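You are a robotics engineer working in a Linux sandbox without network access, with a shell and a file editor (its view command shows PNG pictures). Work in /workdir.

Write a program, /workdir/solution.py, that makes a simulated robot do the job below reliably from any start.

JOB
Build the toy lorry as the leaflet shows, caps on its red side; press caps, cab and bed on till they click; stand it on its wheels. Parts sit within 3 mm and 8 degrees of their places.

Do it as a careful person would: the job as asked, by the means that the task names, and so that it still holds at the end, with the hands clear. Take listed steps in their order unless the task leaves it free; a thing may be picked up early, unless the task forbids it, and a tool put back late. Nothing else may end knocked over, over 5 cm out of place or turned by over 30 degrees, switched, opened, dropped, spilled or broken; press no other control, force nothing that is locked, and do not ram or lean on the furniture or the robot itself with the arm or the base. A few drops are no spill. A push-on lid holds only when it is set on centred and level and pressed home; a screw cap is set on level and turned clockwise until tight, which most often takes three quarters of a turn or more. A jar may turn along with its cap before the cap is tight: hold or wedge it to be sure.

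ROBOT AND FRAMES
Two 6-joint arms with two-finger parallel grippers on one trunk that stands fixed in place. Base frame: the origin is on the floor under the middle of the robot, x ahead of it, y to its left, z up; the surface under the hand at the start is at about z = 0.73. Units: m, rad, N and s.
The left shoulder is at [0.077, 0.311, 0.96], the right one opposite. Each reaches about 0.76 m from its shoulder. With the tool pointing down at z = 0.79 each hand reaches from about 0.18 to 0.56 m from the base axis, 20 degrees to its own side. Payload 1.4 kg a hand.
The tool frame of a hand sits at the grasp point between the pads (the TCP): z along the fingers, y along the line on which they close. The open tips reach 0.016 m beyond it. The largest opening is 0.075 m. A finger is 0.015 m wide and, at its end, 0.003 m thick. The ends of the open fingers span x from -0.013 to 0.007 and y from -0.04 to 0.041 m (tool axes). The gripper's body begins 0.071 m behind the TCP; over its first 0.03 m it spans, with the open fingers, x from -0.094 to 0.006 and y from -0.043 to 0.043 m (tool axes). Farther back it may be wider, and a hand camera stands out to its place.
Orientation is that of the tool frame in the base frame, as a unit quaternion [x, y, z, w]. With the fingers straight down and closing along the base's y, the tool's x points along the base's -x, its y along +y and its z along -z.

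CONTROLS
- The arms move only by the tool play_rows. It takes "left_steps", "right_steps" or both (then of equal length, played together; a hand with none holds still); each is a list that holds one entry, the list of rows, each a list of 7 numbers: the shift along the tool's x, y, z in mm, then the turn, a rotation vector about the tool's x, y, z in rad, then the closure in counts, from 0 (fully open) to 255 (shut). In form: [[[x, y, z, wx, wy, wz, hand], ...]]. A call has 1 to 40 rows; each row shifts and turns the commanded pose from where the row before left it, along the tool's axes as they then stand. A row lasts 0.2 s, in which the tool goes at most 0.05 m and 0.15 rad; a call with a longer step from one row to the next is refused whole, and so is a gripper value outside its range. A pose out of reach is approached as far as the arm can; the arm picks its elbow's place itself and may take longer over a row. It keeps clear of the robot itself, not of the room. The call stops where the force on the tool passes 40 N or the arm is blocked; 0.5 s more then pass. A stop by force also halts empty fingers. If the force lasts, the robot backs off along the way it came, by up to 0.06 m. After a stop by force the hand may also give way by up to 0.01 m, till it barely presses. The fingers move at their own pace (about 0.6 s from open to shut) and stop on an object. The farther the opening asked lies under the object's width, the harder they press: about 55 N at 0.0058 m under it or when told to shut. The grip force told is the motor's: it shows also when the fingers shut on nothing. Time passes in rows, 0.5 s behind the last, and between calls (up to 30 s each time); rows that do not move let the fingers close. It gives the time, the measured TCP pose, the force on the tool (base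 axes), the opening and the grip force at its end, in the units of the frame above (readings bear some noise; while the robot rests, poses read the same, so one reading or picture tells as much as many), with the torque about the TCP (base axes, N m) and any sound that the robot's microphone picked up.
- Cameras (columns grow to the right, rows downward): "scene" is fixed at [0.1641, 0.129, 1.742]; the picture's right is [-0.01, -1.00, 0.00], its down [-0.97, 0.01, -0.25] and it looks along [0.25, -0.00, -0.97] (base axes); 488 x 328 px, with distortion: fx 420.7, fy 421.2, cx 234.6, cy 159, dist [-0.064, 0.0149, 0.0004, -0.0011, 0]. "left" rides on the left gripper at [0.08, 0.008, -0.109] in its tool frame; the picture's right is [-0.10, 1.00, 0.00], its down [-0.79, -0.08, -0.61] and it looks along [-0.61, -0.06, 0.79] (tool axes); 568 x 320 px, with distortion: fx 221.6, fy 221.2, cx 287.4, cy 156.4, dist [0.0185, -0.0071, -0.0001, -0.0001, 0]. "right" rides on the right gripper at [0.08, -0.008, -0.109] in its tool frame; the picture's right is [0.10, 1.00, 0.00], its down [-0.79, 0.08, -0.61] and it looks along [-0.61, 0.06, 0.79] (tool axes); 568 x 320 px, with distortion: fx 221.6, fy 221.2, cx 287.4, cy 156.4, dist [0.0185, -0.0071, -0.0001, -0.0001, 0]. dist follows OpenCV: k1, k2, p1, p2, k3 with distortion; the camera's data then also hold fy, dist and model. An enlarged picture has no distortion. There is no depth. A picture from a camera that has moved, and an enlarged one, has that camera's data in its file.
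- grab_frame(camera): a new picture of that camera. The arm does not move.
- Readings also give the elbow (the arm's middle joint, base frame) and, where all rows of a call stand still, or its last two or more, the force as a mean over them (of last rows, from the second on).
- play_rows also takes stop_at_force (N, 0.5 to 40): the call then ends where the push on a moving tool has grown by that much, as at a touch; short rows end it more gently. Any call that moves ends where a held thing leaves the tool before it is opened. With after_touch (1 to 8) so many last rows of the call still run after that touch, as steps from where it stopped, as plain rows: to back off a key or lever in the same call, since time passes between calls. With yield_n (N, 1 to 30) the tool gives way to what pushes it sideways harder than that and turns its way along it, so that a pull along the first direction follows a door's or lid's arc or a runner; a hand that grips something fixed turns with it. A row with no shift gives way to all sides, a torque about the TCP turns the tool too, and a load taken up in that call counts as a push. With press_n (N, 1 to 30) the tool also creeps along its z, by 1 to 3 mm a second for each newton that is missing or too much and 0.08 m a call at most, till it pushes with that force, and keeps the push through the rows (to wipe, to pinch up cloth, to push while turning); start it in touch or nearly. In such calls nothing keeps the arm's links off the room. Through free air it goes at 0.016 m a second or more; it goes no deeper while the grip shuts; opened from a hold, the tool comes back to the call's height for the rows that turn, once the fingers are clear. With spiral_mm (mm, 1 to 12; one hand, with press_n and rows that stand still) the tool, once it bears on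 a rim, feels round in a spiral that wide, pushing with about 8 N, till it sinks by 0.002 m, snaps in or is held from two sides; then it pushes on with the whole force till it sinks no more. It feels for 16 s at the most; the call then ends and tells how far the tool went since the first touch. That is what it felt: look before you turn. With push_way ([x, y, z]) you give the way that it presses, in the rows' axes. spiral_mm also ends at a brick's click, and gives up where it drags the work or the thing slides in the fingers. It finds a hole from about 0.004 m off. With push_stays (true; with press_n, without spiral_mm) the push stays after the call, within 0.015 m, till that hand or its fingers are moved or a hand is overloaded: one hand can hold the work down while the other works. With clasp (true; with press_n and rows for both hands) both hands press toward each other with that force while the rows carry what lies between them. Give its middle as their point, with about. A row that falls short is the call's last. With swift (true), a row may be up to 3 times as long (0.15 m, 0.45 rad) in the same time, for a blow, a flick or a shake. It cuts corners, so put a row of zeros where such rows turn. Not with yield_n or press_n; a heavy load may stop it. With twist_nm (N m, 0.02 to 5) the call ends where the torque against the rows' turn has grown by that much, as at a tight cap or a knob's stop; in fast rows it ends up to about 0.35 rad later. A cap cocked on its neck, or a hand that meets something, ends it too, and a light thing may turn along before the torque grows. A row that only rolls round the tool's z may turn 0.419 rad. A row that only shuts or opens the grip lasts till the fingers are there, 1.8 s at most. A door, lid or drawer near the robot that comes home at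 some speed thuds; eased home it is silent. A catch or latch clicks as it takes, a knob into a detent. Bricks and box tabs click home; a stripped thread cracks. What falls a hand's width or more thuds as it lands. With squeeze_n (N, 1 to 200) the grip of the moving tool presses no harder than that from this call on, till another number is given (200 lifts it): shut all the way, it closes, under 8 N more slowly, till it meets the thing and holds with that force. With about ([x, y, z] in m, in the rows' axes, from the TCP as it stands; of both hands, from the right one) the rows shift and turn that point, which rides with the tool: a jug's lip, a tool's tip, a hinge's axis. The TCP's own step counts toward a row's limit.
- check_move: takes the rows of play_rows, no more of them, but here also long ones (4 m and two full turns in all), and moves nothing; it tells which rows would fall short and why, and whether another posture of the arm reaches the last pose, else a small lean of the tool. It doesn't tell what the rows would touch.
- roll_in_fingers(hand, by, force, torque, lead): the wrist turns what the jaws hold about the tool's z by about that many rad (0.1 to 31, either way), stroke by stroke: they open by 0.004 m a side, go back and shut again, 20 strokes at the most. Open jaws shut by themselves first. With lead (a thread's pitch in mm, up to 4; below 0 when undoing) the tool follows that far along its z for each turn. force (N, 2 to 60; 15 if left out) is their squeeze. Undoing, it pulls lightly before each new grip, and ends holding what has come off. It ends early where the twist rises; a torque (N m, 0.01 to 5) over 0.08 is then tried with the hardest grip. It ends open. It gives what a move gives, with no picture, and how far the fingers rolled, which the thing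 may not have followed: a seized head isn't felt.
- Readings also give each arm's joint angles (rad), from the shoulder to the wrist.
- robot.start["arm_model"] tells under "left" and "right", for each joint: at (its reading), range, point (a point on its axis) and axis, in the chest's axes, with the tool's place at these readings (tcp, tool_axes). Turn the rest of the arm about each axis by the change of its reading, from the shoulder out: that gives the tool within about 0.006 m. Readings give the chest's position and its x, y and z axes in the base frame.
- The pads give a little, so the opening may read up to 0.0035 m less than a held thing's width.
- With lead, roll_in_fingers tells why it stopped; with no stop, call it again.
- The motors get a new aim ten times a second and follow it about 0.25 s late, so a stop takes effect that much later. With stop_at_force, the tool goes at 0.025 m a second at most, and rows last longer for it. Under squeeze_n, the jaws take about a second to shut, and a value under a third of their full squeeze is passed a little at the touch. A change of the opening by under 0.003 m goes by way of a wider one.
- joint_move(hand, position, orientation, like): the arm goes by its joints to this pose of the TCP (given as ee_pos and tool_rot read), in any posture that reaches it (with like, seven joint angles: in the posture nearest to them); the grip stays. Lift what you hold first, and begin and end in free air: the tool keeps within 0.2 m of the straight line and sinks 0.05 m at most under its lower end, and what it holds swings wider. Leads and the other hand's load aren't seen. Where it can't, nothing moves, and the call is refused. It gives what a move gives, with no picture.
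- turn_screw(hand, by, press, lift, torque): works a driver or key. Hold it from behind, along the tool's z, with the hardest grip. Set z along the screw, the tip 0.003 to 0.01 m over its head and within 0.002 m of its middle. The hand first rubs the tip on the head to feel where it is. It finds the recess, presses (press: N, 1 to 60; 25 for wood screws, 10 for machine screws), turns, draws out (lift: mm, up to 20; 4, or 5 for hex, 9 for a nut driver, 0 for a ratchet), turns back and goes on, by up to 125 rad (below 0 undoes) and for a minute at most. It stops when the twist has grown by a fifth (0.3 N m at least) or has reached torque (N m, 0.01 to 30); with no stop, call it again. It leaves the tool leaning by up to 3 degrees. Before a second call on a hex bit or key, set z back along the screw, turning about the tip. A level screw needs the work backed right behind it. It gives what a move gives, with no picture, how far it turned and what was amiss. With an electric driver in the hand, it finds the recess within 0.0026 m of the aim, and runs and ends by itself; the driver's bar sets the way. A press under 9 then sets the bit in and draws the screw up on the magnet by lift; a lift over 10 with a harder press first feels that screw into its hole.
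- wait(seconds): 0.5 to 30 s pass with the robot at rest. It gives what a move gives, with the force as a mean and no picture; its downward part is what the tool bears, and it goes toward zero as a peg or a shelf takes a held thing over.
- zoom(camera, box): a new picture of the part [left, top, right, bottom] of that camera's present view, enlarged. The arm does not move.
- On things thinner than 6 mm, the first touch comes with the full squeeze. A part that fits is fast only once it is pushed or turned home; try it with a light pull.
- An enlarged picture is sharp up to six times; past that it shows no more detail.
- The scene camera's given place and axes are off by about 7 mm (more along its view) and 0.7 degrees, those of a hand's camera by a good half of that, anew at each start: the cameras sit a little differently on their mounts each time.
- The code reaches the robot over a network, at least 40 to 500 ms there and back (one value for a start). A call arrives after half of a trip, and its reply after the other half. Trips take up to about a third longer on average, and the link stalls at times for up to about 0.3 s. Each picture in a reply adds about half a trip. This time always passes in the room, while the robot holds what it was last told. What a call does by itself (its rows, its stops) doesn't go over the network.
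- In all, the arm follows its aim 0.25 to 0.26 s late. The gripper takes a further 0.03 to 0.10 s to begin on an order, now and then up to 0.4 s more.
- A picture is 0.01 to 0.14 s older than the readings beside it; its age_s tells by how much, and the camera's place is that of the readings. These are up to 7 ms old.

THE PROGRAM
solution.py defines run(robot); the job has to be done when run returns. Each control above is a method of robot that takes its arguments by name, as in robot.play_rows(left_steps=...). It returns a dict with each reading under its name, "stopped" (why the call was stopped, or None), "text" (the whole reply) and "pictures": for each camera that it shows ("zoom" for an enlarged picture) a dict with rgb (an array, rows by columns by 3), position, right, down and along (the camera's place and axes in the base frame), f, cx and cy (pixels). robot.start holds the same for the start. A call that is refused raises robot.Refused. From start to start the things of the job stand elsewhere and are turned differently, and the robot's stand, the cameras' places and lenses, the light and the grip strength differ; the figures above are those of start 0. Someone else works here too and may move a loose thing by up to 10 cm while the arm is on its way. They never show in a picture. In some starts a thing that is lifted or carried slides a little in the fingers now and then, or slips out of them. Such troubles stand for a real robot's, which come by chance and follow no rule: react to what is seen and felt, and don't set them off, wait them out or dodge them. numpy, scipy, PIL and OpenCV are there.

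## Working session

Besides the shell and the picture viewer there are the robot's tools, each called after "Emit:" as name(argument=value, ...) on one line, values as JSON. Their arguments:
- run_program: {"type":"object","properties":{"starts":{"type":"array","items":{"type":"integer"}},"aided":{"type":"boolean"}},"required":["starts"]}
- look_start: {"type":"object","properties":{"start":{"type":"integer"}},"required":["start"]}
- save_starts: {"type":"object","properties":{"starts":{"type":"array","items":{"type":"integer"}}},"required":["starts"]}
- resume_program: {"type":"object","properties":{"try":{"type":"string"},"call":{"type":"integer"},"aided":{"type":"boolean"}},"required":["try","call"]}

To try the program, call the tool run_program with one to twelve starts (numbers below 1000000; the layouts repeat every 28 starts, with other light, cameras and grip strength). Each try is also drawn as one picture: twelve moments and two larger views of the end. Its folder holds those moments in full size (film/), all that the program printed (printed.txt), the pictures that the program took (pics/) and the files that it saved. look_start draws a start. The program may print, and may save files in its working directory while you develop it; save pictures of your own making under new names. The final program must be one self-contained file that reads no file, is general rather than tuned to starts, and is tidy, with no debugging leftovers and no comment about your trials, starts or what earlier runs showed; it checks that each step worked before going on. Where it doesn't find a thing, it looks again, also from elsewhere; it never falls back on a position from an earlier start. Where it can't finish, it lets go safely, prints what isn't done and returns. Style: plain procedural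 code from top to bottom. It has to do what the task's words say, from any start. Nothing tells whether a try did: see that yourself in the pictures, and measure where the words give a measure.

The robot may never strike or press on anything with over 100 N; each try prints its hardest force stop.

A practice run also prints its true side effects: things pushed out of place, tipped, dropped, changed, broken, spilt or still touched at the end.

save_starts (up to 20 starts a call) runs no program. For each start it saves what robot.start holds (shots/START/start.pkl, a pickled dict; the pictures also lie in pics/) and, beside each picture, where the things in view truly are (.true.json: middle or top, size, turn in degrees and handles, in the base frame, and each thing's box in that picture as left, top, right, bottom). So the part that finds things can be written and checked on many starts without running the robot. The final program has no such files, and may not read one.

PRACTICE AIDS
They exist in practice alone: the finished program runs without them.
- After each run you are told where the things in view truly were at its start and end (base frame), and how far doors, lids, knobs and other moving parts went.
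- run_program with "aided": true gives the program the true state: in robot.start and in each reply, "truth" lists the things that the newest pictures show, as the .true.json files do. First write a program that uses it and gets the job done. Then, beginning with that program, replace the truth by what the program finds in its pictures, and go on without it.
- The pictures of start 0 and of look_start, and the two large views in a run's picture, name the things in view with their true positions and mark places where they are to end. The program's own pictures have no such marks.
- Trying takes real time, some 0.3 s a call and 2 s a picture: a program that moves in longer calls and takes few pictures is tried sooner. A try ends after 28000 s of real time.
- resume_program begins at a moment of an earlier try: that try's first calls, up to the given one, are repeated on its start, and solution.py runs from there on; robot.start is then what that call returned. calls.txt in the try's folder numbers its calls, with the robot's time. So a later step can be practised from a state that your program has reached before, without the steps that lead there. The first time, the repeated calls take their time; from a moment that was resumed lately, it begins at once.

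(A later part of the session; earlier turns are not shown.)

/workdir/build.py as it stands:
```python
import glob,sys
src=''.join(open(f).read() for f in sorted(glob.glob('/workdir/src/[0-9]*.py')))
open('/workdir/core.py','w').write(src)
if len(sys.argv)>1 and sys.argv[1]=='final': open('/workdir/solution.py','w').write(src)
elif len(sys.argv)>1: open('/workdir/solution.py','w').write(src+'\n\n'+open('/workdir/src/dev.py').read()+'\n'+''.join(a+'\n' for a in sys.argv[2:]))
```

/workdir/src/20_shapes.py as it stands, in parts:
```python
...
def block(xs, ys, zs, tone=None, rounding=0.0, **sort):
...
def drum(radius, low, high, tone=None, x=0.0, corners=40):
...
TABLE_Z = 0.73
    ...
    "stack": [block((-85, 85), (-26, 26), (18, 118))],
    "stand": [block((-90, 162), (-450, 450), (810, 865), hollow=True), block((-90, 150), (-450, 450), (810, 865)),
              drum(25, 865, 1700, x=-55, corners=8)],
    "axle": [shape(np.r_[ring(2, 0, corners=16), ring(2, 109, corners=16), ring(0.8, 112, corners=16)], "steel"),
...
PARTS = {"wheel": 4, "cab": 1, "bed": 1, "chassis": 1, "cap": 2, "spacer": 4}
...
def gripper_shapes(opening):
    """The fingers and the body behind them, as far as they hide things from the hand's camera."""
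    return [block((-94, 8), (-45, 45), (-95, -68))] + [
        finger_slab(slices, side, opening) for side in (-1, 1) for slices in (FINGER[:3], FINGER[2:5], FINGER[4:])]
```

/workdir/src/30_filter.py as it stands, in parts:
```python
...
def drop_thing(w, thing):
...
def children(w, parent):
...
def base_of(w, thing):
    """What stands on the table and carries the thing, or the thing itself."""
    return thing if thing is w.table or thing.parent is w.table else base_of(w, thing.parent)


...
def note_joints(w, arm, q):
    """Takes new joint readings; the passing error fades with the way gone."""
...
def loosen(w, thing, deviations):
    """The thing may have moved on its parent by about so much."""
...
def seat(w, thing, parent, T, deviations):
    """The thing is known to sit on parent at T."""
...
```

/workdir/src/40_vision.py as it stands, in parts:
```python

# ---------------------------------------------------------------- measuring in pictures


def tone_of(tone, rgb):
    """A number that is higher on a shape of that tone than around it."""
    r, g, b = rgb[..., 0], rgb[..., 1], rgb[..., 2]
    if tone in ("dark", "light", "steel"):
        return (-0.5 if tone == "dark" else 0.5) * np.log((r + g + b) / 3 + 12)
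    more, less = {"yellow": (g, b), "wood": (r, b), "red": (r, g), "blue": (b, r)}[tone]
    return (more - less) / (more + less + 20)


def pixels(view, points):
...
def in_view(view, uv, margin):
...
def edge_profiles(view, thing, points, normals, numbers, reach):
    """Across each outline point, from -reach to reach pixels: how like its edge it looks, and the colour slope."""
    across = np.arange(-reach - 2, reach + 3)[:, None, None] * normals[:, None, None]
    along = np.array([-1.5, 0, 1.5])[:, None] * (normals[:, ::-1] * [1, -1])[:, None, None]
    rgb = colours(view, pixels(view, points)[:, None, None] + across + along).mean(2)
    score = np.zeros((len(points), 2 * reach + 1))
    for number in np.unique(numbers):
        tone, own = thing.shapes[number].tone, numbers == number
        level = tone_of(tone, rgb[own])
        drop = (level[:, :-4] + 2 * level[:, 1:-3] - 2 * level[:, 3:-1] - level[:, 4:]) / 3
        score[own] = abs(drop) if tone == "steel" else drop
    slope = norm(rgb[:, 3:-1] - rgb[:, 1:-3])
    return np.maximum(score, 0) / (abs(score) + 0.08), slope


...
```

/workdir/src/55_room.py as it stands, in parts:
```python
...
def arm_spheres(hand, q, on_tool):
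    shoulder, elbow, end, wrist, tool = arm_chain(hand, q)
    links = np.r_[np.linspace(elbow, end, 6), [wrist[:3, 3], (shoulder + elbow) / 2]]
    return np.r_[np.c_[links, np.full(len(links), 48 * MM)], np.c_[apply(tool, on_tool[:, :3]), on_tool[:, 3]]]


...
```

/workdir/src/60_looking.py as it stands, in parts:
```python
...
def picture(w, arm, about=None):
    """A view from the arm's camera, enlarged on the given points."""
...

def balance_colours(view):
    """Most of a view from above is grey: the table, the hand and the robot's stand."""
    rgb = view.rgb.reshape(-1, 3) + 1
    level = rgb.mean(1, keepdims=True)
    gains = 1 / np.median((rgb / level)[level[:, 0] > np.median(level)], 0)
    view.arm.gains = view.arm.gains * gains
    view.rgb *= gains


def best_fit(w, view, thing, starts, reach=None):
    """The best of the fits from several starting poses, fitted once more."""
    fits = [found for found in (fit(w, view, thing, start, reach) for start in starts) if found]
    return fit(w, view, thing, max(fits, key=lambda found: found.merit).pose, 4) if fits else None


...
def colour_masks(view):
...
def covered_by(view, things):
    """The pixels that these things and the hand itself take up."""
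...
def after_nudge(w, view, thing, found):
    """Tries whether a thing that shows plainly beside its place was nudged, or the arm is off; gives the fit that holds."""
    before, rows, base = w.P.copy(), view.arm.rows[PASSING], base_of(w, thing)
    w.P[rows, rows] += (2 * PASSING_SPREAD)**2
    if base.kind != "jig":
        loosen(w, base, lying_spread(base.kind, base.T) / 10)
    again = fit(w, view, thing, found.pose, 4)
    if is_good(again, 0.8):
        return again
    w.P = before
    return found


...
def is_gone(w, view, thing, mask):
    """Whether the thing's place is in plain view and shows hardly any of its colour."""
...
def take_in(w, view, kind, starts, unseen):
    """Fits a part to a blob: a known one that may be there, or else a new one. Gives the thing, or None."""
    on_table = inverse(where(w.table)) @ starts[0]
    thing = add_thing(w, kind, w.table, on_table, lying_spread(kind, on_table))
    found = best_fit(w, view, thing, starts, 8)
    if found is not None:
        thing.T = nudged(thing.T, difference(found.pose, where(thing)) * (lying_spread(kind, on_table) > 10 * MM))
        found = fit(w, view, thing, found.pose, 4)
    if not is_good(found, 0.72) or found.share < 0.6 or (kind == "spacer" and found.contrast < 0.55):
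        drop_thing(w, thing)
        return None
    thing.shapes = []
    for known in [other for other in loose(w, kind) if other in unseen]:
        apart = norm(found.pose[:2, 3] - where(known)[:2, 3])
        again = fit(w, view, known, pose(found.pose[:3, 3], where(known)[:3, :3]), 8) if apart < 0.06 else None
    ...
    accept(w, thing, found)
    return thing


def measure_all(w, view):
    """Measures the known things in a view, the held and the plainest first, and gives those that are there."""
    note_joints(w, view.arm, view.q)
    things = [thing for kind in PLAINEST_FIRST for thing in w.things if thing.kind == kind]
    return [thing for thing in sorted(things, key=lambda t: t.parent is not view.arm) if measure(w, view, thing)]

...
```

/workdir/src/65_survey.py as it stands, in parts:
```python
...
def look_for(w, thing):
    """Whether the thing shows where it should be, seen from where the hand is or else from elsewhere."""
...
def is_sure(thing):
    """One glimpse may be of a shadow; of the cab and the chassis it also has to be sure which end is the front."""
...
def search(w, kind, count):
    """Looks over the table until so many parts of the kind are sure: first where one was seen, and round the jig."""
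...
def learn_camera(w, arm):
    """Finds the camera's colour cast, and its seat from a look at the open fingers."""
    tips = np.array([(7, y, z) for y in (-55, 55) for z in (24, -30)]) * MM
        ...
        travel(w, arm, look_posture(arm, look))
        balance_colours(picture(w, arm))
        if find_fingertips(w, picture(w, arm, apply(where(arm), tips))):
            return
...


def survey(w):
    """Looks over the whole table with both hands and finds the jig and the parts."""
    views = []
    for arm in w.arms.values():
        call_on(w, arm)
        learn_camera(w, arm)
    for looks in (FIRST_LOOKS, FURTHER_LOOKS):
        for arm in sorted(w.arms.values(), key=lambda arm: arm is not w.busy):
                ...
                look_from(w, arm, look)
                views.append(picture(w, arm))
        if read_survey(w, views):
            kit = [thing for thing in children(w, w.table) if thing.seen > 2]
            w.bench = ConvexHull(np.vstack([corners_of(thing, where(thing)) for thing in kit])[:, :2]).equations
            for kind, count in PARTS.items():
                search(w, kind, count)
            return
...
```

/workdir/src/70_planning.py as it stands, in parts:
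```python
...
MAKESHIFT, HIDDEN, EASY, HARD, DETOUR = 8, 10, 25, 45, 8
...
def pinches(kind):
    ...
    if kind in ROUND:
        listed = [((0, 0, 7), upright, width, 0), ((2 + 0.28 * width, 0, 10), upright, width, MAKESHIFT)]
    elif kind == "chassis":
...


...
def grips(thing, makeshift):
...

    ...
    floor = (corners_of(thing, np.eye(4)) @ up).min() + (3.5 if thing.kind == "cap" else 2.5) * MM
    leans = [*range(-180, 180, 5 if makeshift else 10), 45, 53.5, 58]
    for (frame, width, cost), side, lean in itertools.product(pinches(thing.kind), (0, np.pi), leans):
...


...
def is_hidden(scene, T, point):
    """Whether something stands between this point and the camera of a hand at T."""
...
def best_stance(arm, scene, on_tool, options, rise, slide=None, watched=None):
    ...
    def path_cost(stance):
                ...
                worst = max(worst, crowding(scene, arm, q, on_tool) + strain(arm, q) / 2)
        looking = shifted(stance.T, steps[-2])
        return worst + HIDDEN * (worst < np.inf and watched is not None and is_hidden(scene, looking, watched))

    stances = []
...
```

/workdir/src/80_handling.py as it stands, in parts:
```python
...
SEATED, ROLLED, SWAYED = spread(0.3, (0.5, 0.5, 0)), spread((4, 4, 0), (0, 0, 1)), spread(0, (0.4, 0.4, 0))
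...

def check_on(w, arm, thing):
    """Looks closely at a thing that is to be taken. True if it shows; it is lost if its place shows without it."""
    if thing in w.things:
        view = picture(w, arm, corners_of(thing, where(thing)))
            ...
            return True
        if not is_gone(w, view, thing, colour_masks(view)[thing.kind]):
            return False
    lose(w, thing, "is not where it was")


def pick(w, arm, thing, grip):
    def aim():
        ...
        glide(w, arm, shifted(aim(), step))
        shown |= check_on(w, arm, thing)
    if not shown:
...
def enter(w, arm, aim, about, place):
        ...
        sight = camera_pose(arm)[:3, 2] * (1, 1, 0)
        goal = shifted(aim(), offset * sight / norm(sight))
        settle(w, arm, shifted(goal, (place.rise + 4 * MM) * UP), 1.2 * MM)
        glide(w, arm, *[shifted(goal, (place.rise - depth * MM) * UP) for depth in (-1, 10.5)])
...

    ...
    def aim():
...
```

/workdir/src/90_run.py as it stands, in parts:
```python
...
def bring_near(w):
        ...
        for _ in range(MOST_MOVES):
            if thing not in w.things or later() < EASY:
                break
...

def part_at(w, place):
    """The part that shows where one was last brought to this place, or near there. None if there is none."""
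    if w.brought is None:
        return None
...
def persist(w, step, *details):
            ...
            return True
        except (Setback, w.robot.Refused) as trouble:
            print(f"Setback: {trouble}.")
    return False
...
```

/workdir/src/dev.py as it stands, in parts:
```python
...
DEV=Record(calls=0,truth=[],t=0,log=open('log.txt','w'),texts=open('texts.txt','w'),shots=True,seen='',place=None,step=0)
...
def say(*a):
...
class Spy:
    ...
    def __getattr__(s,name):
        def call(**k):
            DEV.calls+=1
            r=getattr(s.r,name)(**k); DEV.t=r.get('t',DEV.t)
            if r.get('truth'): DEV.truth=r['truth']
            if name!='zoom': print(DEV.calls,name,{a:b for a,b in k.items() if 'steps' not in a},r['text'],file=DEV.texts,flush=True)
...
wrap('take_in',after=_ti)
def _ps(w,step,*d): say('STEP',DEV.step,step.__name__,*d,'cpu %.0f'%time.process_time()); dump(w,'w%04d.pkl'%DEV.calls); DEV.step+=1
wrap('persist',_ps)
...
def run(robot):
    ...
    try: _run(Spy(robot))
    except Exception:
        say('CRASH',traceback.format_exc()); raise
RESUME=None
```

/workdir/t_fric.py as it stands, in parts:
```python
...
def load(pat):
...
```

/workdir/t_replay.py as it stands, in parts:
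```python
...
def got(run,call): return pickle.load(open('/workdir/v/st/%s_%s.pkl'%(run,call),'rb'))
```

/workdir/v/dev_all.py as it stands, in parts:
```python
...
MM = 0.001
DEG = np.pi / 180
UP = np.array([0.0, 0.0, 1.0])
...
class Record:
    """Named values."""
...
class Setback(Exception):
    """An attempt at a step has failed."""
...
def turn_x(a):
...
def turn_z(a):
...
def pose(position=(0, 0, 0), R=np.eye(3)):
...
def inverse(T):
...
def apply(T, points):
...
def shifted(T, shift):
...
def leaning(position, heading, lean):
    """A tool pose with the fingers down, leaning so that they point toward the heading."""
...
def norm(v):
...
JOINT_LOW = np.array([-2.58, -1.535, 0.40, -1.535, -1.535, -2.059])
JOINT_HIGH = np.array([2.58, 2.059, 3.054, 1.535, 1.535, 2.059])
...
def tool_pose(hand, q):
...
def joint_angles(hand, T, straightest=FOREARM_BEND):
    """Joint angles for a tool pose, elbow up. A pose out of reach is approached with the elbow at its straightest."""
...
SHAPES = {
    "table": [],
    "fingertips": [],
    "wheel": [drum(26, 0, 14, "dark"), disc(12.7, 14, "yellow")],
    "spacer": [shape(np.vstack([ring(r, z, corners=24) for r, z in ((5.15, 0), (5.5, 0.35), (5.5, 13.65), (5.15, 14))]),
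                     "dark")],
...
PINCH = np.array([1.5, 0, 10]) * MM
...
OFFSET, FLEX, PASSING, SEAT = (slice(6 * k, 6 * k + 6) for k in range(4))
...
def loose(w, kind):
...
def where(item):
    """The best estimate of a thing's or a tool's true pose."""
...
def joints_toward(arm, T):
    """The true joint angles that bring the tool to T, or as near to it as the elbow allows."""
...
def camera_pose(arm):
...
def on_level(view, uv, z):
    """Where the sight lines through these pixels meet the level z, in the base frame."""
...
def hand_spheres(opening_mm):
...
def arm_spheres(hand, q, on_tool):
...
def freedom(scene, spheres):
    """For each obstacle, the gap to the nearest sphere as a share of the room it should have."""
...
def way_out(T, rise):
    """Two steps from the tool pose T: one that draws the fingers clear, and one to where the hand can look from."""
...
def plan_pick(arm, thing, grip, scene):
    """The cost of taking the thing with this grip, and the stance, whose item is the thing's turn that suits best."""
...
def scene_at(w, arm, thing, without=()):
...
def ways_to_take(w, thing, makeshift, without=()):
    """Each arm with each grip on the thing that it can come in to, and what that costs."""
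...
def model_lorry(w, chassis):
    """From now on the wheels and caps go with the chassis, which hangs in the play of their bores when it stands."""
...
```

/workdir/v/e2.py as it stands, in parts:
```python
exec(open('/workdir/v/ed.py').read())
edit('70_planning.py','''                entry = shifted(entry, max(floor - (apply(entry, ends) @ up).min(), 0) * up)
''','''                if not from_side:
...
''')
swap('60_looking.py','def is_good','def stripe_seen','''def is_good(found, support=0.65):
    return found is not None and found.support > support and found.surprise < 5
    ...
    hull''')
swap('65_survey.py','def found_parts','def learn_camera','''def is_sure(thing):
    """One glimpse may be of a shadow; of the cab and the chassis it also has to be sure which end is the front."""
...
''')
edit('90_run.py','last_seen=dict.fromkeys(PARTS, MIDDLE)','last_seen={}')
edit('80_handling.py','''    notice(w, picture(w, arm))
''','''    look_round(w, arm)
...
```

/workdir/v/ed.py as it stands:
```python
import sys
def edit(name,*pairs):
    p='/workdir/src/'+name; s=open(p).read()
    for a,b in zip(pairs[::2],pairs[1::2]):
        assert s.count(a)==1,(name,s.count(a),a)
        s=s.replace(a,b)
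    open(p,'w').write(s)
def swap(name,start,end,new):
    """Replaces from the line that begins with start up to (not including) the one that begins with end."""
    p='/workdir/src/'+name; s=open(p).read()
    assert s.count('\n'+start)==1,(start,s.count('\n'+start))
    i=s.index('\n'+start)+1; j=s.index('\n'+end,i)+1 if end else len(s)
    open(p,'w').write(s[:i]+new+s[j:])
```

View /workdir/v/m.png

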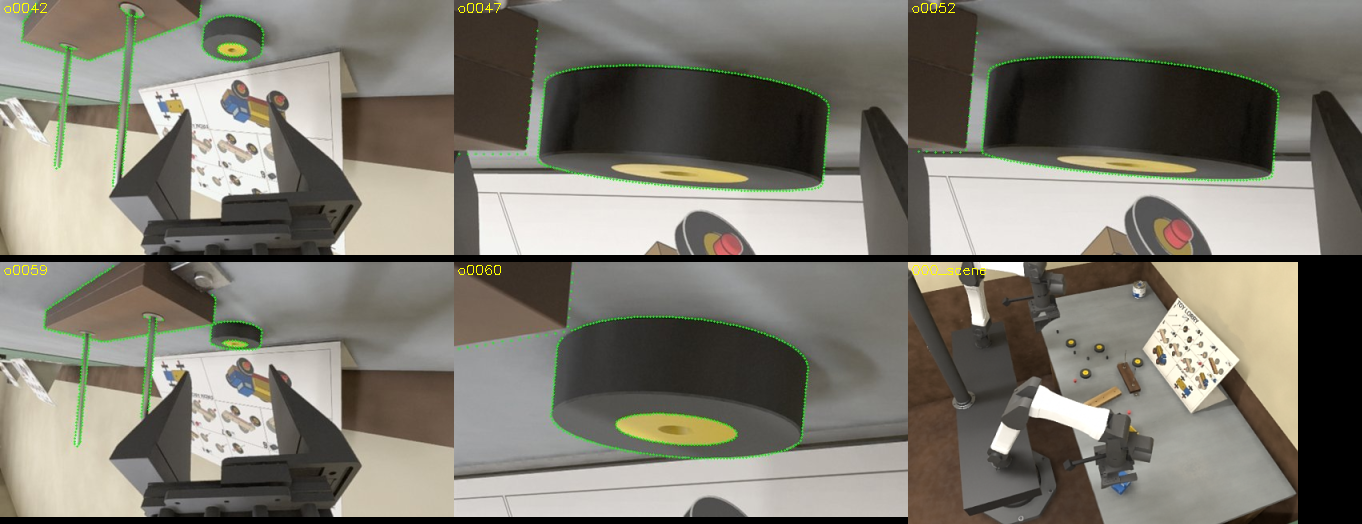

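```bash
cd /workdir && ls runs/022_start8/w00*.pkl && cat > v/a.py <<'E'
exec(open('/workdir/t_replay.py').read())
import glob
w=pickle.load(open(sorted(glob.glob('/workdir/runs/022_start8/w00*.pkl'))[1],'rb'))[2]
arm=w.arms['left']; print(arm.x[:6]/DEG)
t=max(loose(w,'wheel'),key=lambda t:t.T[0,3]); print(t.T[:3,3]*1000, where(w.jig)[:3,3]*1000)
sc=scene_at(w,arm,t)
from scipy.optimize import differential_evolution
def make(p,off,z):
    yaw,lean,tilt,twist=p
    frame=pose(np.array([off,0,z])*MM); square=frame@leaning((0,0,0),np.pi,lean*DEG)@pose(-PINCH)
    turn=frame@pose(R=turn_z(twist*DEG)@turn_x(tilt*DEG))@inverse(frame)
    return pose(where(t)[:3,3],turn_z(yaw*DEG))@turn@square
for opening in (65,58):
  on=hand_spheres(opening)
  for z in (10,13):
    for off in (0,4,8,12,16):
        def f(p):
            T=make(p,off,z); q=joint_angles('left',T); read=q-arm.x[OFFSET]
            if norm(tool_pose('left',q)[:3,3]-T[:3,3])>1e-4: return 5+100*norm(tool_pose('left',q)[:3,3]-T[:3,3])
            room=np.minimum(np.minimum(q,read)-JOINT_LOW,JOINT_HIGH-np.maximum(q,read))-[0,0,0,0,.12,0]
            fr=freedom(sc,arm_spheres('left',q,on))
            return -min(room.min()/0.03,fr.min()/0.1)
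        r=differential_evolution(f,[(100,220),(40,65),(-9,9),(-.1,.1)],seed=0,maxiter=40,popsize=12,tol=1e-3)
        T=make(r.x,off,z); q=joint_angles('left',T); fr=freedom(sc,arm_spheres('left',q,on))
        print(opening,z,off,'%.1f'%-r.fun,r.x,q/DEG,(fr*sc.rooms*1000)[np.argsort(fr)[:3]],[sc.poses[i][:3,3].round(2).tolist() for i in np.argsort(fr)[:3]])
E
OMP_NUM_THREADS=1 python3 v/a.py
```

```text
runs/022_start8/w0003.pkl
runs/022_start8/w0038.pkl
runs/022_start8/w0063.pkl
[ 0.  -1.  -0.5 -0.3 -0.2 -0.2]
[726.9  85.7  -0. ] [651.1  10.1 730. ]
65 10 0 1.0 [160.1  51.7   3.8  -0.1] [-16.5  87.9  24.7  15.8   5.1  -0.8] [1.2 0.3 4.1] [[0.65, 0.07, 0.8], [0.0, 0.0, -0.27], [0.6, 0.16, 0.74]]
65 10 4 -0.1 [162.1  50.    4.2  -0. ] [-16.7  88.4  22.7  18.9   3.6  -2.5] [-0.  -0.2 11.9] [[0.0, 0.0, -0.27], [0.65, 0.07, 0.8], [0.6, 0.16, 0.74]]
65 10 8 2.6 [141.8  52.3  -1.3  -0. ] [-14.   86.6  27.3  16.1  18.1  16.3] [3.1 3.1 3.1] [[0.59, 0.23, 0.74], [0.6, 0.16, 0.74], [0.65, 0.07, 0.8]]
65 10 12 3.5 [145.5  51.6   2.7   0.1] [-13.8  85.5  29.1  16.1  17.6  11.1] [4.2 0.9 4.2] [[0.65, 0.01, 0.74], [0.0, 0.0, -0.27], [0.65, 0.07, 0.8]]
65 10 16 2.8 [146.8  49.8   2.9   0.1] [-14.   85.6  27.8  18.8  16.4  10.5] [3.4 0.7 3.4] [[0.65, 0.01, 0.74], [0.0, 0.0, -0.27], [0.65, 0.07, 0.8]]
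65 13 0 2.7 [162.6  51.9   8.3  -0.1] [-15.9  86.5  27.5  14.    6.4  -5.5] [3.2 0.7 9.6] [[0.65, 0.07, 0.8], [0.0, 0.0, -0.27], [0.6, 0.16, 0.74]]
65 13 4 3.1 [139.5  53.9  -2.6  -0. ] [-13.9  86.4  28.2  14.2  19.8  18.4] [3.7 3.7 3.7] [[0.59, 0.23, 0.74], [0.65, 0.07, 0.8], [0.6, 0.16, 0.74]]
65 13 8 3.2 [141.9  52.7  -0.5   0. ] [-13.9  85.8  28.4  15.5  18.7  15.6] [3.8 3.8 3.8] [[0.6, 0.16, 0.74], [0.65, 0.07, 0.8], [0.59, 0.23, 0.74]]
65 13 12 4.9 [148.9  52.2   7.3   0.1] [-13.3  84.4  31.4  14.   18.3   5.5] [5.9 5.9 1.2] [[0.6, 0.16, 0.74], [0.65, 0.07, 0.8], [0.0, 0.0, -0.27]]
65 13 16 5.7 [147.9  51.6   6.9   0.1] [-13.1  83.5  32.8  14.4  18.9   6.8] [1.4 6.9 6.9] [[0.0, 0.0, -0.27], [0.65, 0.01, 0.74], [0.65, 0.07, 0.8]]
58 10 0 1.8 [159.4  51.9   3.8   0. ] [-16.3  87.3  26.1  14.8   5.7  -0.4] [0.5 2.2 2.5] [[0.0, 0.0, -0.27], [0.65, 0.07, 0.8], [0.6, 0.16, 0.74]]
58 10 4 2.7 [139.5  53.5  -3.5  -0.1] [-14.1  86.9  27.6  14.5  19.   19.1] [3.3 3.3 0.7] [[0.6, 0.16, 0.74], [0.59, 0.23, 0.74], [0.0, 0.0, -0.27]]
58 10 8 3.1 [141.6  51.8  -3.2  -0. ] [-14.5  86.   28.3  15.9  16.7  17.8] [3.7 0.8 3.7] [[0.6, 0.16, 0.74], [0.0, 0.0, -0.27], [0.59, 0.23, 0.74]]
58 10 12 4.6 [148.4  51.    2.5   0.1] [-14.4  84.6  30.8  15.2  14.8   9.1] [1.1 5.5 5.5] [[0.0, 0.0, -0.27], [0.6, 0.16, 0.74], [0.65, 0.07, 0.8]]
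58 10 16 3.8 [149.6  49.3   2.8   0.1] [-14.6  84.7  29.5  17.9  13.7   8.4] [4.6 4.6 1. ] [[0.65, 0.01, 0.74], [0.65, 0.07, 0.8], [0.0, 0.0, -0.27]]
58 13 0 3.7 [161.9  52.3   8.8   0.1] [-15.6  85.8  29.2  12.5   7.2  -5.5] [4.4 0.9 8.2] [[0.65, 0.07, 0.8], [0.0, 0.0, -0.27], [0.6, 0.16, 0.74]]
58 13 4 2.6 [157.9  51.5   9.    0.1] [-14.8  86.4  27.3  15.1  11.3  -2.5] [3.1 3.1 0.8] [[0.65, 0.07, 0.8], [0.6, 0.16, 0.74], [0.0, 0.0, -0.27]]
58 13 8 4.0 [141.4  52.   -3.2   0.1] [-14.4  85.   29.8  15.1  16.8  17.7] [4.8 4.8 4.8] [[0.65, 0.07, 0.8], [0.59, 0.23, 0.74], [0.6, 0.16, 0.74]]
58 13 12 5.5 [149.1  51.7   4.5  -0. ] [-14.   83.7  32.4  13.9  15.9   7.2] [6.6 6.6 9. ] [[0.6, 0.16, 0.74], [0.65, 0.07, 0.8], [0.65, 0.01, 0.74]]
58 13 16 7.0 [150.3  51.4   7.1   0.1] [-13.6  82.4  35.   12.9  16.9   4.8] [8.4 1.8 8.4] [[0.65, 0.01, 0.74], [0.0, 0.0, -0.27], [0.65, 0.07, 0.8]]
```

```bash
cd /workdir && cat > v/a.py <<'E'
exec(open('/workdir/t_replay.py').read())
for c,uvs in ((333,[(330,60),(500,135)]),(335,[(100,55),(560,255)]),(342,[(0,115),(440,310)])):
    view,w=got('022_start1',c); C=camera_pose(view.arm); print(c,'cam',C[:3,3]*1000,view.rgb.shape,view.f)
    for z in (0.865,0.81): print('  edge at z',z,on_level(view,uvs,z)[:,:2]*1000)
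E
OMP_NUM_THREADS=1 python3 v/a.py; grep -h -A3 -E "slipped" runs/0*/log.txt | cut -c1-150 | head -50
```

```text
333 cam [170.4 347.4 929.6] (319, 568, 3) 1104.2
  edge at z 0.865 [[167.1 348. ]
 [167.  358.7]]
  edge at z 0.81 [[164.3 348.5]
 [164.2 368.3]]
335 cam [164.2 350.3 895.4] (319, 568, 3) 1104.2
  edge at z 0.865 [[166.8 344.1]
 [166.3 357.9]]
  edge at z 0.81 [[171.4 333. ]
 [170.2 371.8]]
342 cam [163.1 347.1 880.7] (319, 568, 3) 1102.7
  edge at z 0.865 [[166.1 343.3]
 [166.  350.3]]
  edge at z 0.81 [[176.6 329.8]
 [175.9 361.2]]
 749   927 SETBACK the cab has slipped out of the fingers
 752   930 NOTICED cab [ 369.1 -228.9   -0. ] [0. 0. 1.] 1 (0.98, 0.1, 1.0)
 753   930 SEARCHED cab 1 calls 4 bed69(568,-126) cha112(348,1) jig61(505,60) lea0(658,-44 up[0. 1. 0.]) cap2(413,105) cap5(415,123) cab2(369,-229)
 753   930 MOVE cost 2.9 ('cab', 'chassis') cpu 0
--
 207   242 SETBACK the chassis has slipped out of the fingers
 211   251 NOTICED bed [ 326.4 -452.3   -0. ] [ 0. -0.  1.] 13 (0.92, 0.28, 1.0)
 211   251 NOTICED chassis [363.3 -49.4  -0. ] [0. 0. 1.] 1 (1.0, 0.28, 1.0)
 216   261 SEARCHED chassis 1 calls 9 cab21(443,-252) jig38(546,-76) whe13(338,298) whe19(587,327) lea0(701,-191 up[-0.  1.  0.]) cap14(490,-152) cap7
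--
 194   260 SETBACK the chassis has slipped out of the fingers
 197   264 NOTICED chassis [401.9  -9.3   0. ] [-0.  0.  1.] 1 (1.0, 0.52, 1.0)
 197   264 NOTICED spacer [549.7 248.5   0. ] [ 0. -0.  1.] 1 (0.75, 0.02, 0.67)
 198   264 SEARCHED chassis 1 calls 4 cab13(312,-214) jig42(551,-76) whe18(400,203) bed30(602,-255) whe27(568,240) lea0(706,2 up[-0.  1.  0.]) cap13(5
```

```bash
cd /workdir && cat > v/e1.py <<'E'
exec(open('/workdir/v/ed.py').read())
edit('20_shapes.py',
'''    "stand": [block((-90, 162), (-450, 450), (810, 865), hollow=True), block((-90, 150), (-450, 450), (810, 865)),
              drum(25, 865, 1700, x=-55, corners=8)],''',
'''    "stand": [block((-90, 166), (-450, 450), (810, 865)), drum(25, 865, 1700, x=-55, corners=8)],''',
'(-95, -68))]','(-95, -62))]')
edit('30_filter.py',
'''    """What stands on the table and carries the thing, or the thing itself."""
    return thing if thing is w.table or thing.parent is w.table else base_of(w, thing.parent)''',
'''    """What carries the thing and is itself on the table or in a hand, or else the thing itself."""
    return thing if thing is w.table or thing.parent.kind in ("table", "arm") else base_of(w, thing.parent)''')
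edit('40_vision.py',
'''    more, less =''','''    if tone == "grey":
        return -abs(tone_of("wood", rgb))
    more, less =''',
'''        level = tone_of(tone, rgb[own])
        drop = (level[:, :-4] + 2 * level[:, 1:-3] - 2 * level[:, 3:-1] - level[:, 4:]) / 3
        score[own] = abs(drop) if tone == "steel" else drop
''','''        level = np.array([tone_of(cue, rgb[own]) for cue in CUES.get(tone, [tone])])
        score[own] = (level[..., :-4] + 2 * level[..., 1:-3] - 2 * level[..., 3:-1] - level[..., 4:]).max(0) / 3
''',
'''    if tone in ("dark", "light", "steel"):''','''    if tone in ("dark", "light"):''',
'''measuring in pictures

''','''measuring in pictures

CUES = {"dark": ("dark", "grey"), "steel": ("dark", "light")}

''')
edit('60_looking.py',
'''    if base.kind != "jig":
        loosen(w, base,''','''    if base.kind != "jig" and base.parent is w.table:
        loosen(w, base,''')
swap('60_looking.py','def balance_colours','def best_fit','''def balance_colours(w, arm, views):
    """Takes the camera's colour cast out of these views and all later ones: the table's middle is grey."""
    spots = np.array(list(itertools.product(np.arange(0.33, 0.58, 0.01), np.arange(-0.2, 0.2, 0.01), [TABLE_Z])))
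    samples = []
    for view in views:
        note_joints(w, arm, view.q)
        uv = pixels(view, apply(inverse(camera_pose(arm)), spots))
        columns, rows = uv[in_view(view, uv, 4)].astype(int).T
        samples += list(view.rgb[rows, columns][~covered_by(view, [])[rows, columns]] + 1)
    gains = 1 / np.median(samples / np.mean(samples, 1, keepdims=True), 0)
    arm.gains = arm.gains * gains
    for view in views:
        view.rgb *= gains


''')
edit('65_survey.py',
'''    """Finds the camera's colour cast, and its seat from a look at the open fingers."""''',
'''    """Finds the camera's seat from a look at the open fingers."""''',
'''        balance_colours(picture(w, arm))
''','',
'''                views.append(picture(w, arm))
''','''                views.append(picture(w, arm))
            balance_colours(w, arm, [view for view in views if view.arm is arm])
''',
'''    views = []
    for arm in w.arms.values():
''','''    views = []
    for thing in children(w, w.table):
        drop_thing(w, thing)
    for arm in w.arms.values():
''',
'''            for kind, count in PARTS.items():
''','''            if not all(axle.seen or look_for(w, axle) for axle in w.axles):
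                raise Setback("the jig shows without its axles")
            for kind, count in PARTS.items():
''')
edit('70_planning.py',
'((2 + 0.28 * width, 0, 10), upright, width, MAKESHIFT)]','((5.5, 0, 11), upright, width, MAKESHIFT)]',
'45, 53.5, 58]','45, 52, 53.5, 58]',
'''        looking = shifted(stance.T, steps[-2])
        return worst + HIDDEN * (worst < np.inf and watched is not None and is_hidden(scene, looking, watched))
''','''        if worst == np.inf or watched is None:
            return worst
        return worst + HIDDEN * sum(is_hidden(scene, shifted(stance.T, step), watched) for step in steps[:-1]) / (len(steps) - 1)
''')
edit('80_handling.py',
'''def check_on(w, arm, thing):
    """Looks closely at a thing that is to be taken. True if it shows; it is lost if its place shows without it."""
''','''def check_on(w, arm, thing, shown=False):
    """Looks closely at a thing that is to be taken. True once it has shown; it is lost if its place shows without it."""
''',
'''        if not is_gone(w, view, thing, colour_masks(view)[thing.kind]):
            return False
''','''        if (shown and thing.kind == "spacer") or not is_gone(w, view, thing, colour_masks(view)[thing.kind]):
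            return shown
''',
'shown |= check_on(w, arm, thing)','shown = check_on(w, arm, thing, shown)',
'''        check_on(w, arm, thing)
        settle''','''        check_on(w, arm, thing, shown)
        settle''',
'''        goal = shifted(aim(), offset * sight / norm(sight))
''','''        least_sure = 2 * where(w.jig)[:3, 0] if place.kind == "chassis" else sight / norm(sight)
        goal = shifted(aim(), offset * least_sure)
''')
edit('90_run.py',
'if thing not in w.things or later() < EASY:','if thing not in w.things or not is_sure(thing) or later() < EASY:',
'''            return thing
    drop_thing(w, thing)
    w.brought = None
''','''            return thing
    if there:
        seat(w, thing, place.parent, w.brought, SEATED)
        if not turns_up_loose(w, place.kind):
            return thing
    drop_thing(w, thing)
    w.brought = None
''',
'''def part_at(w, place):
    """The part that shows where one was last brought to this place, or near there. None if there is none."""
''','''def turns_up_loose(w, kind):
    """Whether more parts of the kind lie on the table than should be left."""
    left = PARTS[kind] - sum(thing.kind == kind and thing.parent is not w.table for thing in w.things)
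    search(w, kind, left + 1)
    return sum(map(is_sure, loose(w, kind))) > left


def part_at(w, place):
    """The part that is where one was last brought to this place, or near there. None if there is none."""
''',
'''        except (Setback, w.robot.Refused) as trouble:
''','''        except Exception as trouble:
''')
edit('dev.py',
'''def _ps(w,step,*d):''','''_persist=persist
def persist(w,step,*d):
    def guarded(w,*d):
        try: return step(w,*d)
        except Setback: raise
        except Exception: say('CRASH',traceback.format_exc()); raise
    return _persist(w,guarded,*d)
def _fh0(f):
    def g(w):
        try: return f(w)
        except Setback: raise
        except Exception: say('CRASH',traceback.format_exc()); raise
    return g
free_hand=_fh0(free_hand)
class TooLong(BaseException): pass
def _ps(w,step,*d):''',
'''            DEV.calls+=1
''','''            DEV.calls+=1
            if DEV.calls>1250: raise TooLong()
''',
'''    except Exception:
        say('CRASH',traceback.format_exc()); raise
RESUME''','''    except TooLong: say('GAVE UP')
RESUME''')
E
python3 v/e1.py && python3 build.py dev && cat t_plan.py | head -60
```

```text
from t_off import *
import time
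def truth_world(s):
    w=Record(things=[],arms={},P=np.zeros((48,48)),busy=None,variety=0,dice=np.random.default_rng(0),on_deck=[],last_seen={},rests={k:[resting(k,np.eye(3))] for k in PARTS})
    for k,h in enumerate(HANDS):
        w.busy=w.arms[h]=Record(kind='arm',hand=h,x=np.zeros(24),rows=np.arange(24)+24*k,q=PARKED*[OUTWARD[h],1,1,1,1,1],opening=0.0)
    start_filter(w); w.table=add_thing(w,'table',None,pose((0,0,.73)),spread(0,0)); add_thing(w,'stand',None,np.eye(4),spread(0,0))
    T=truth(s); ax=[t for t in T if t['name']=='steel axle']; c=np.mean([t['centre'] for t in ax],0)
    w.jig=add_thing(w,'jig',w.table,pose((c[0],c[1],0),turn_z(ax[0]['yaw']*DEG)),spread(0,0))
    w.axles=[add_thing(w,'axle',w.jig,pose((x*AXLE_X,0,JIG_TOP)),spread(0,0)) for x in (-1,1)]
    add_thing(w,'leaflet',w.table,w.jig.T@pose((0,0.15,0),turn_x(LEAFLET_SLOPE)),spread(0,0))
    for t in T:
        k=NAMES.get(t['name'])
        if k and k!='axle': add_thing(w,k,w.table,pose((*t['centre'][:2],0),turn_z(t['yaw']*DEG)),spread(0,0)).__dict__.update(direction=99,seen=9)
    for p in {5:[(0.533,0.026)],6:[(0.532,0.074)]}.get(s,[]): add_thing(w,'spacer',w.table,pose((*p,0)),spread(0,0)).seen=9
    w.bench=ConvexHull(np.vstack([corners_of(t,where(t)) for t in children(w,w.table) if t.kind!='leaflet'])[:,:2]).equations
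    return w
OUT=[]
def fake_carry(w,m):
    c,st=plan_pick(m.arm,m.thing,m.grip,scene_at(w,m.arm,m.thing)); c2,s2=plan_put(m.arm,m.place,m.grip,obstacles(w,m.arm,ROOM_TO_WORK,[base_of(w,m.place.parent)],[m.thing]))
    OUT.append('%s%s:%s%.0f%s/l%.0f'%(m.thing.kind[:3],'>T(%.2f,%.2f)'%tuple(s2.item[:2,3]) if m.place.parent is w.table else '',m.arm.hand[0].upper(),m.cost,'w' if m.grip.cost>=4 else '',np.arccos(-st.T[2,2])/DEG))
    w.busy=m.arm; seat(w,m.thing,m.place.parent,s2.item,spread(0,0))
    if m.place.parent is not w.table: w.brought=s2.item; w.heard='snap'
core.carry_out=fake_carry; core.look_for=lambda w,t:True; core.search=lambda *a:None; core.measure_all=core.picture=lambda *a:None
if __name__=='__main__':
  for s in [int(a) for a in sys.argv[1:]] or range(14):
    w=truth_world(s); t0=time.time(); OUT.clear()
    for name,step,*d in leaflet_steps()[1:]:
        w.brought,w.heard=None,''
        try: step(w,*d)
        except Setback as e: OUT.append('-' if 'to be seen' in str(e) else 'FAIL(%s)'%e)
    print(s,' '.join(OUT),'%.0fs'%(time.time()-t0),flush=True)
```

```bash
cd /workdir && sed -i 's/{5:\[(0.533,0.026)\]/{1:[(0.175,0.348)],5:[(0.533,0.026)]/' t_plan.py && export OMP_NUM_THREADS=1 && (python3 t_plan.py 1 7 3 5 & python3 t_plan.py 8 11 6; wait)
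```

```text
8 whe>T(0.42,0.00):L48w/l53 whe:L6/l40 whe:R11/l45 spa:L6/l45 spa:R7/l45 cha:R18/l20 spa:L6/l45 spa:L9/l54 whe:L6/l40 whe:L14/l50 cap:L6/l45 cap:R6/l45 cha>T(0.47,0.00):R21/l90 cab:R1/l20 bed:R2/l20 31s
11 whe:L4/l30 whe:L11/l45 spa:L2/l30 spa:L6/l45 cha:L29/l30 spa:L2/l30 - whe:R5/l40 whe:R19/l54 cap:R5/l40 cap:R6/l45 cab>T(0.38,0.00):R3/l30 cha>T(0.47,-0.10):R32/l90 cab:R1/l20 bed>T(0.35,0.03):R31w/l48 bed:R1/l20 48s
1 whe:R5/l40 whe:R3/l30 spa:L3/l20 spa:L2/l20 cha:R27/l10 spa:L20/l20 spa:L18/l20 whe:L1/l20 whe:L1/l20 cap:L1/l20 cap:R2/l20 FAIL(no hand can lift the lorry) FAIL(no hand can lift the lorry) FAIL(no hand can lift the lorry) 89s
6 spa>T(0.40,0.28):L24w/l22 whe:L3/l20 whe:L3/l30 spa:L2/l30 spa:L2/l30 cha:L21/l10 spa:L1/l20 spa:L2/l30 whe:L1/l20 whe:L2/l30 cap:L1/l20 cap:R2/l20 cha>T(0.35,0.08):R23/l90 cab:R5/l20 bed:R1/l20 42s
7 whe:L4/l30 whe:L3/l30 spa:L2/l20 spa:L2/l30 cha:L19/l20 spa:L1/l20 spa:L3/l30 whe:L1/l20 whe:L3/l30 cap:R5/l40 cap:R19/l54 cha>T(0.35,0.08):R34/l90 cab:R1/l20 bed>T(0.45,-0.07):R24w/l41 bed:R1/l20 36s
3 whe>T(0.45,0.08):R7/l30 whe>T(0.55,-0.17):R27w/l41 whe:L4/l30 whe:R4/l30 spa:L3/l30 spa:L4/l40 cha:L19/l0 spa:L2/l30 spa:L4/l40 whe:L2/l30 whe:L4/l40 cap:L2/l30 cap:R3/l30 cha>T(0.38,0.00):R20/l90 cab:R1/l20 bed:R1/l10 30s
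5 spa>T(0.32,0.10):R6/l30 spa>T(0.42,-0.05):L26w/l22 whe:L3/l20 whe:L5/l40 spa:L2/l30 spa:R3/l20 cha:L19/l0 spa:L1/l20 spa:R2/l20 whe:L2/l20 whe:L4/l30 cap:R3/l30 cap:R1/l20 cha>T(0.42,0.15):L24/l90 cab:R2/l20 bed:R4/l40 39s
```

```bash
cd /workdir && cat > v/a.py <<'E'
exec(open('/workdir/t_replay.py').read())
fs=sorted(glob.glob('/workdir/runs/022_start13/w*.pkl')); w=pickle.load(open(fs[-1],'rb'))[2]; print(fs[-1])
ch=[t for t in w.things if t.kind=='chassis'][0]; model_lorry(w,ch)
st=[t for t in w.things if t.kind=='stand'][0]
for name,shapes in (('150',st.shapes),('166',SHAPES['stand'])):
    st.shapes=shapes
    ways=sorted(ways_to_take(w,ch,False),key=lambda x:x[0])
    print(name,len(ways))
    for c,(arm,g) in ways[:6]:
        _,s=plan_pick(arm,ch,g,scene_at(w,arm,ch))
        box=Record(poses=np.array([pose(SHAPES['stand'][0].middle)]),halves=SHAPES['stand'][0].half[None,None],corners=np.zeros((1,1)),rooms=np.ones(1))
        out=[]
        for step in [0*UP,*way_out(s.T,0.04)]:
            q=joints_toward(arm,shifted(s.T,step)); sp=arm_spheres(arm.hand,q,hand_spheres(62))
            g_=[freedom(box,x[None])[0] for x in sp]; out.append((int(np.argmin(g_)),round(min(g_)*1000),(sp[np.argmin(g_)]*1000).round().tolist()))
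        print(' %.0f'%c,arm.hand,(q/DEG).round(),out)
E
OMP_NUM_THREADS=1 python3 v/a.py; tail -30 runs/022_start13/log.txt | cut -c1-160 | head -22
```

```text
/workdir/runs/022_start13/w0386.pkl
150 6
 21 left [-68.  64.  91. -62. -78.  88.] [(3, 9, [219.0, -30.0, 884.0, 48.0]), (3, -4, [205.0, -33.0, 886.0, 48.0]), (5, 4, [215.0, -86.0, 882.0, 48.0])]
 22 left [-68.  59. 103. -71. -68.  89.] [(3, 5, [213.0, -11.0, 890.0, 48.0]), (4, -7, [207.0, -31.0, 846.0, 48.0]), (5, -7, [203.0, -51.0, 881.0, 48.0])]
 23 left [-68.  61.  99. -68. -68.  89.] [(3, 3, [212.0, -21.0, 887.0, 48.0]), (3, -8, [198.0, -21.0, 889.0, 48.0]), (5, -7, [204.0, -65.0, 881.0, 48.0])]
 40 left [-68.  58. 106. -73. -58.  89.] [(3, 2, [209.0, -10.0, 890.0, 48.0]), (4, -11, [203.0, -27.0, 846.0, 48.0]), (5, -12, [199.0, -43.0, 881.0, 48.0])]
 59 left [-67.  57. 110. -76. -57.  89.] [(3, 4, [210.0, -0.0, 892.0, 48.0]), (4, -11, [203.0, -15.0, 847.0, 48.0]), (5, -13, [198.0, -28.0, 880.0, 48.0])]
 135 left [-66.  55. 114. -78. -56.  89.] [(4, 5, [219.0, -6.0, 847.0, 48.0]), (4, -11, [203.0, -3.0, 848.0, 48.0]), (5, -13, [197.0, -14.0, 880.0, 48.0])]
166 0
    pick(w, move.arm, move.thing, move.grip)
    ~~~~^^^^^^^^^^^^^^^^^^^^^^^^^^^^^^^^^^^^
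  File "solution.py", line 1992, in g
    r=f(*a,**k)
  File "solution.py", line 1690, in pick
    measure_all(w, picture(w, arm, corners_of(thing, where(thing))))
    ~~~~~~~~~~~^^^^^^^^^^^^^^^^^^^^^^^^^^^^^^^^^^^^^^^^^^^^^^^^^^^^^
  File "solution.py", line 1992, in g
    r=f(*a,**k)
  File "solution.py", line 1120, in measure_all
    return [thing for thing in sorted(things, key=lambda t: t.parent is not view.arm) if measure(w, view, thing)]
                                                                                         ~~~~~~~^^^^^^^^^^^^^^^^
  File "solution.py", line 1013, in measure
    found = after_nudge(w, view, thing, found)
  File "solution.py", line 1992, in g
    r=f(*a,**k)
  File "solution.py", line 1035, in after_nudge
    before, rows, base = w.P.copy(), view.arm.rows[PASSING], base_of(w, thing)
                                                             ~~~~~~~^^^^^^^^^^
  File "solution.py", line 317, in base_of
    return thing if thing is w.table or thing.parent is w.table else base_of(w, thing.parent)
                                                                     ~~~~~~~^^^^^^^^^^^^^^^^^
```

```bash
cd /workdir && cat > v/e1.py <<'E'
exec(open('/workdir/v/ed.py').read())
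edit('20_shapes.py','(-90, 166)','(-90, 165)')
edit('55_room.py','np.full(len(links), 48 * MM)]','np.array([48] + [37] * 5 + [48, 48]) * MM]')
E
python3 v/e1.py && python3 build.py dev && export OMP_NUM_THREADS=1 && (python3 t_plan.py 1 2 & python3 t_plan.py 13 12; wait)
```

```text
1 whe:R5/l40 whe:R3/l30 spa:L3/l20 spa:L2/l20 cha:R21/l0 spa:L20/l20 spa:L18/l20 whe:L1/l20 whe:L1/l20 cap:L1/l20 cap:R2/l20 cha>T(0.32,-0.02):R27/l90 cab:R1/l10 bed:R4/l10 23s
13 whe:R3/l20 whe:R3/l20 spa:R3/l20 spa:R2/l20 cha:L21/l0 spa:L2/l20 spa:L4/l30 whe:L1/l20 whe:R8/l20 cap:R1/l20 cap:R1/l20 cha>T(0.32,0.05):L26/l90 cab:R2/l10 bed:R1/l20 26s
2 whe:R4/l30 whe:R4/l30 spa:R2/l30 spa:R3/l30 cha:L19/l10 spa:R3/l30 spa:R1/l20 whe:L5/l40 whe:L12/l50 cap:R3/l30 cap:R1/l20 cha>T(0.40,0.00):L20/l90 cab:R2/l10 bed:R2/l20 23s
12 whe:L4/l20 whe:R4/l30 spa:R2/l30 spa:R2/l20 cha:L19/l0 spa:L2/l20 spa:R5/l20 whe:L2/l20 whe:L4/l30 cap:L2/l20 cap:R2/l20 cha>T(0.35,0.00):L21/l90 cab:R2/l20 bed:R1/l10 25s
```

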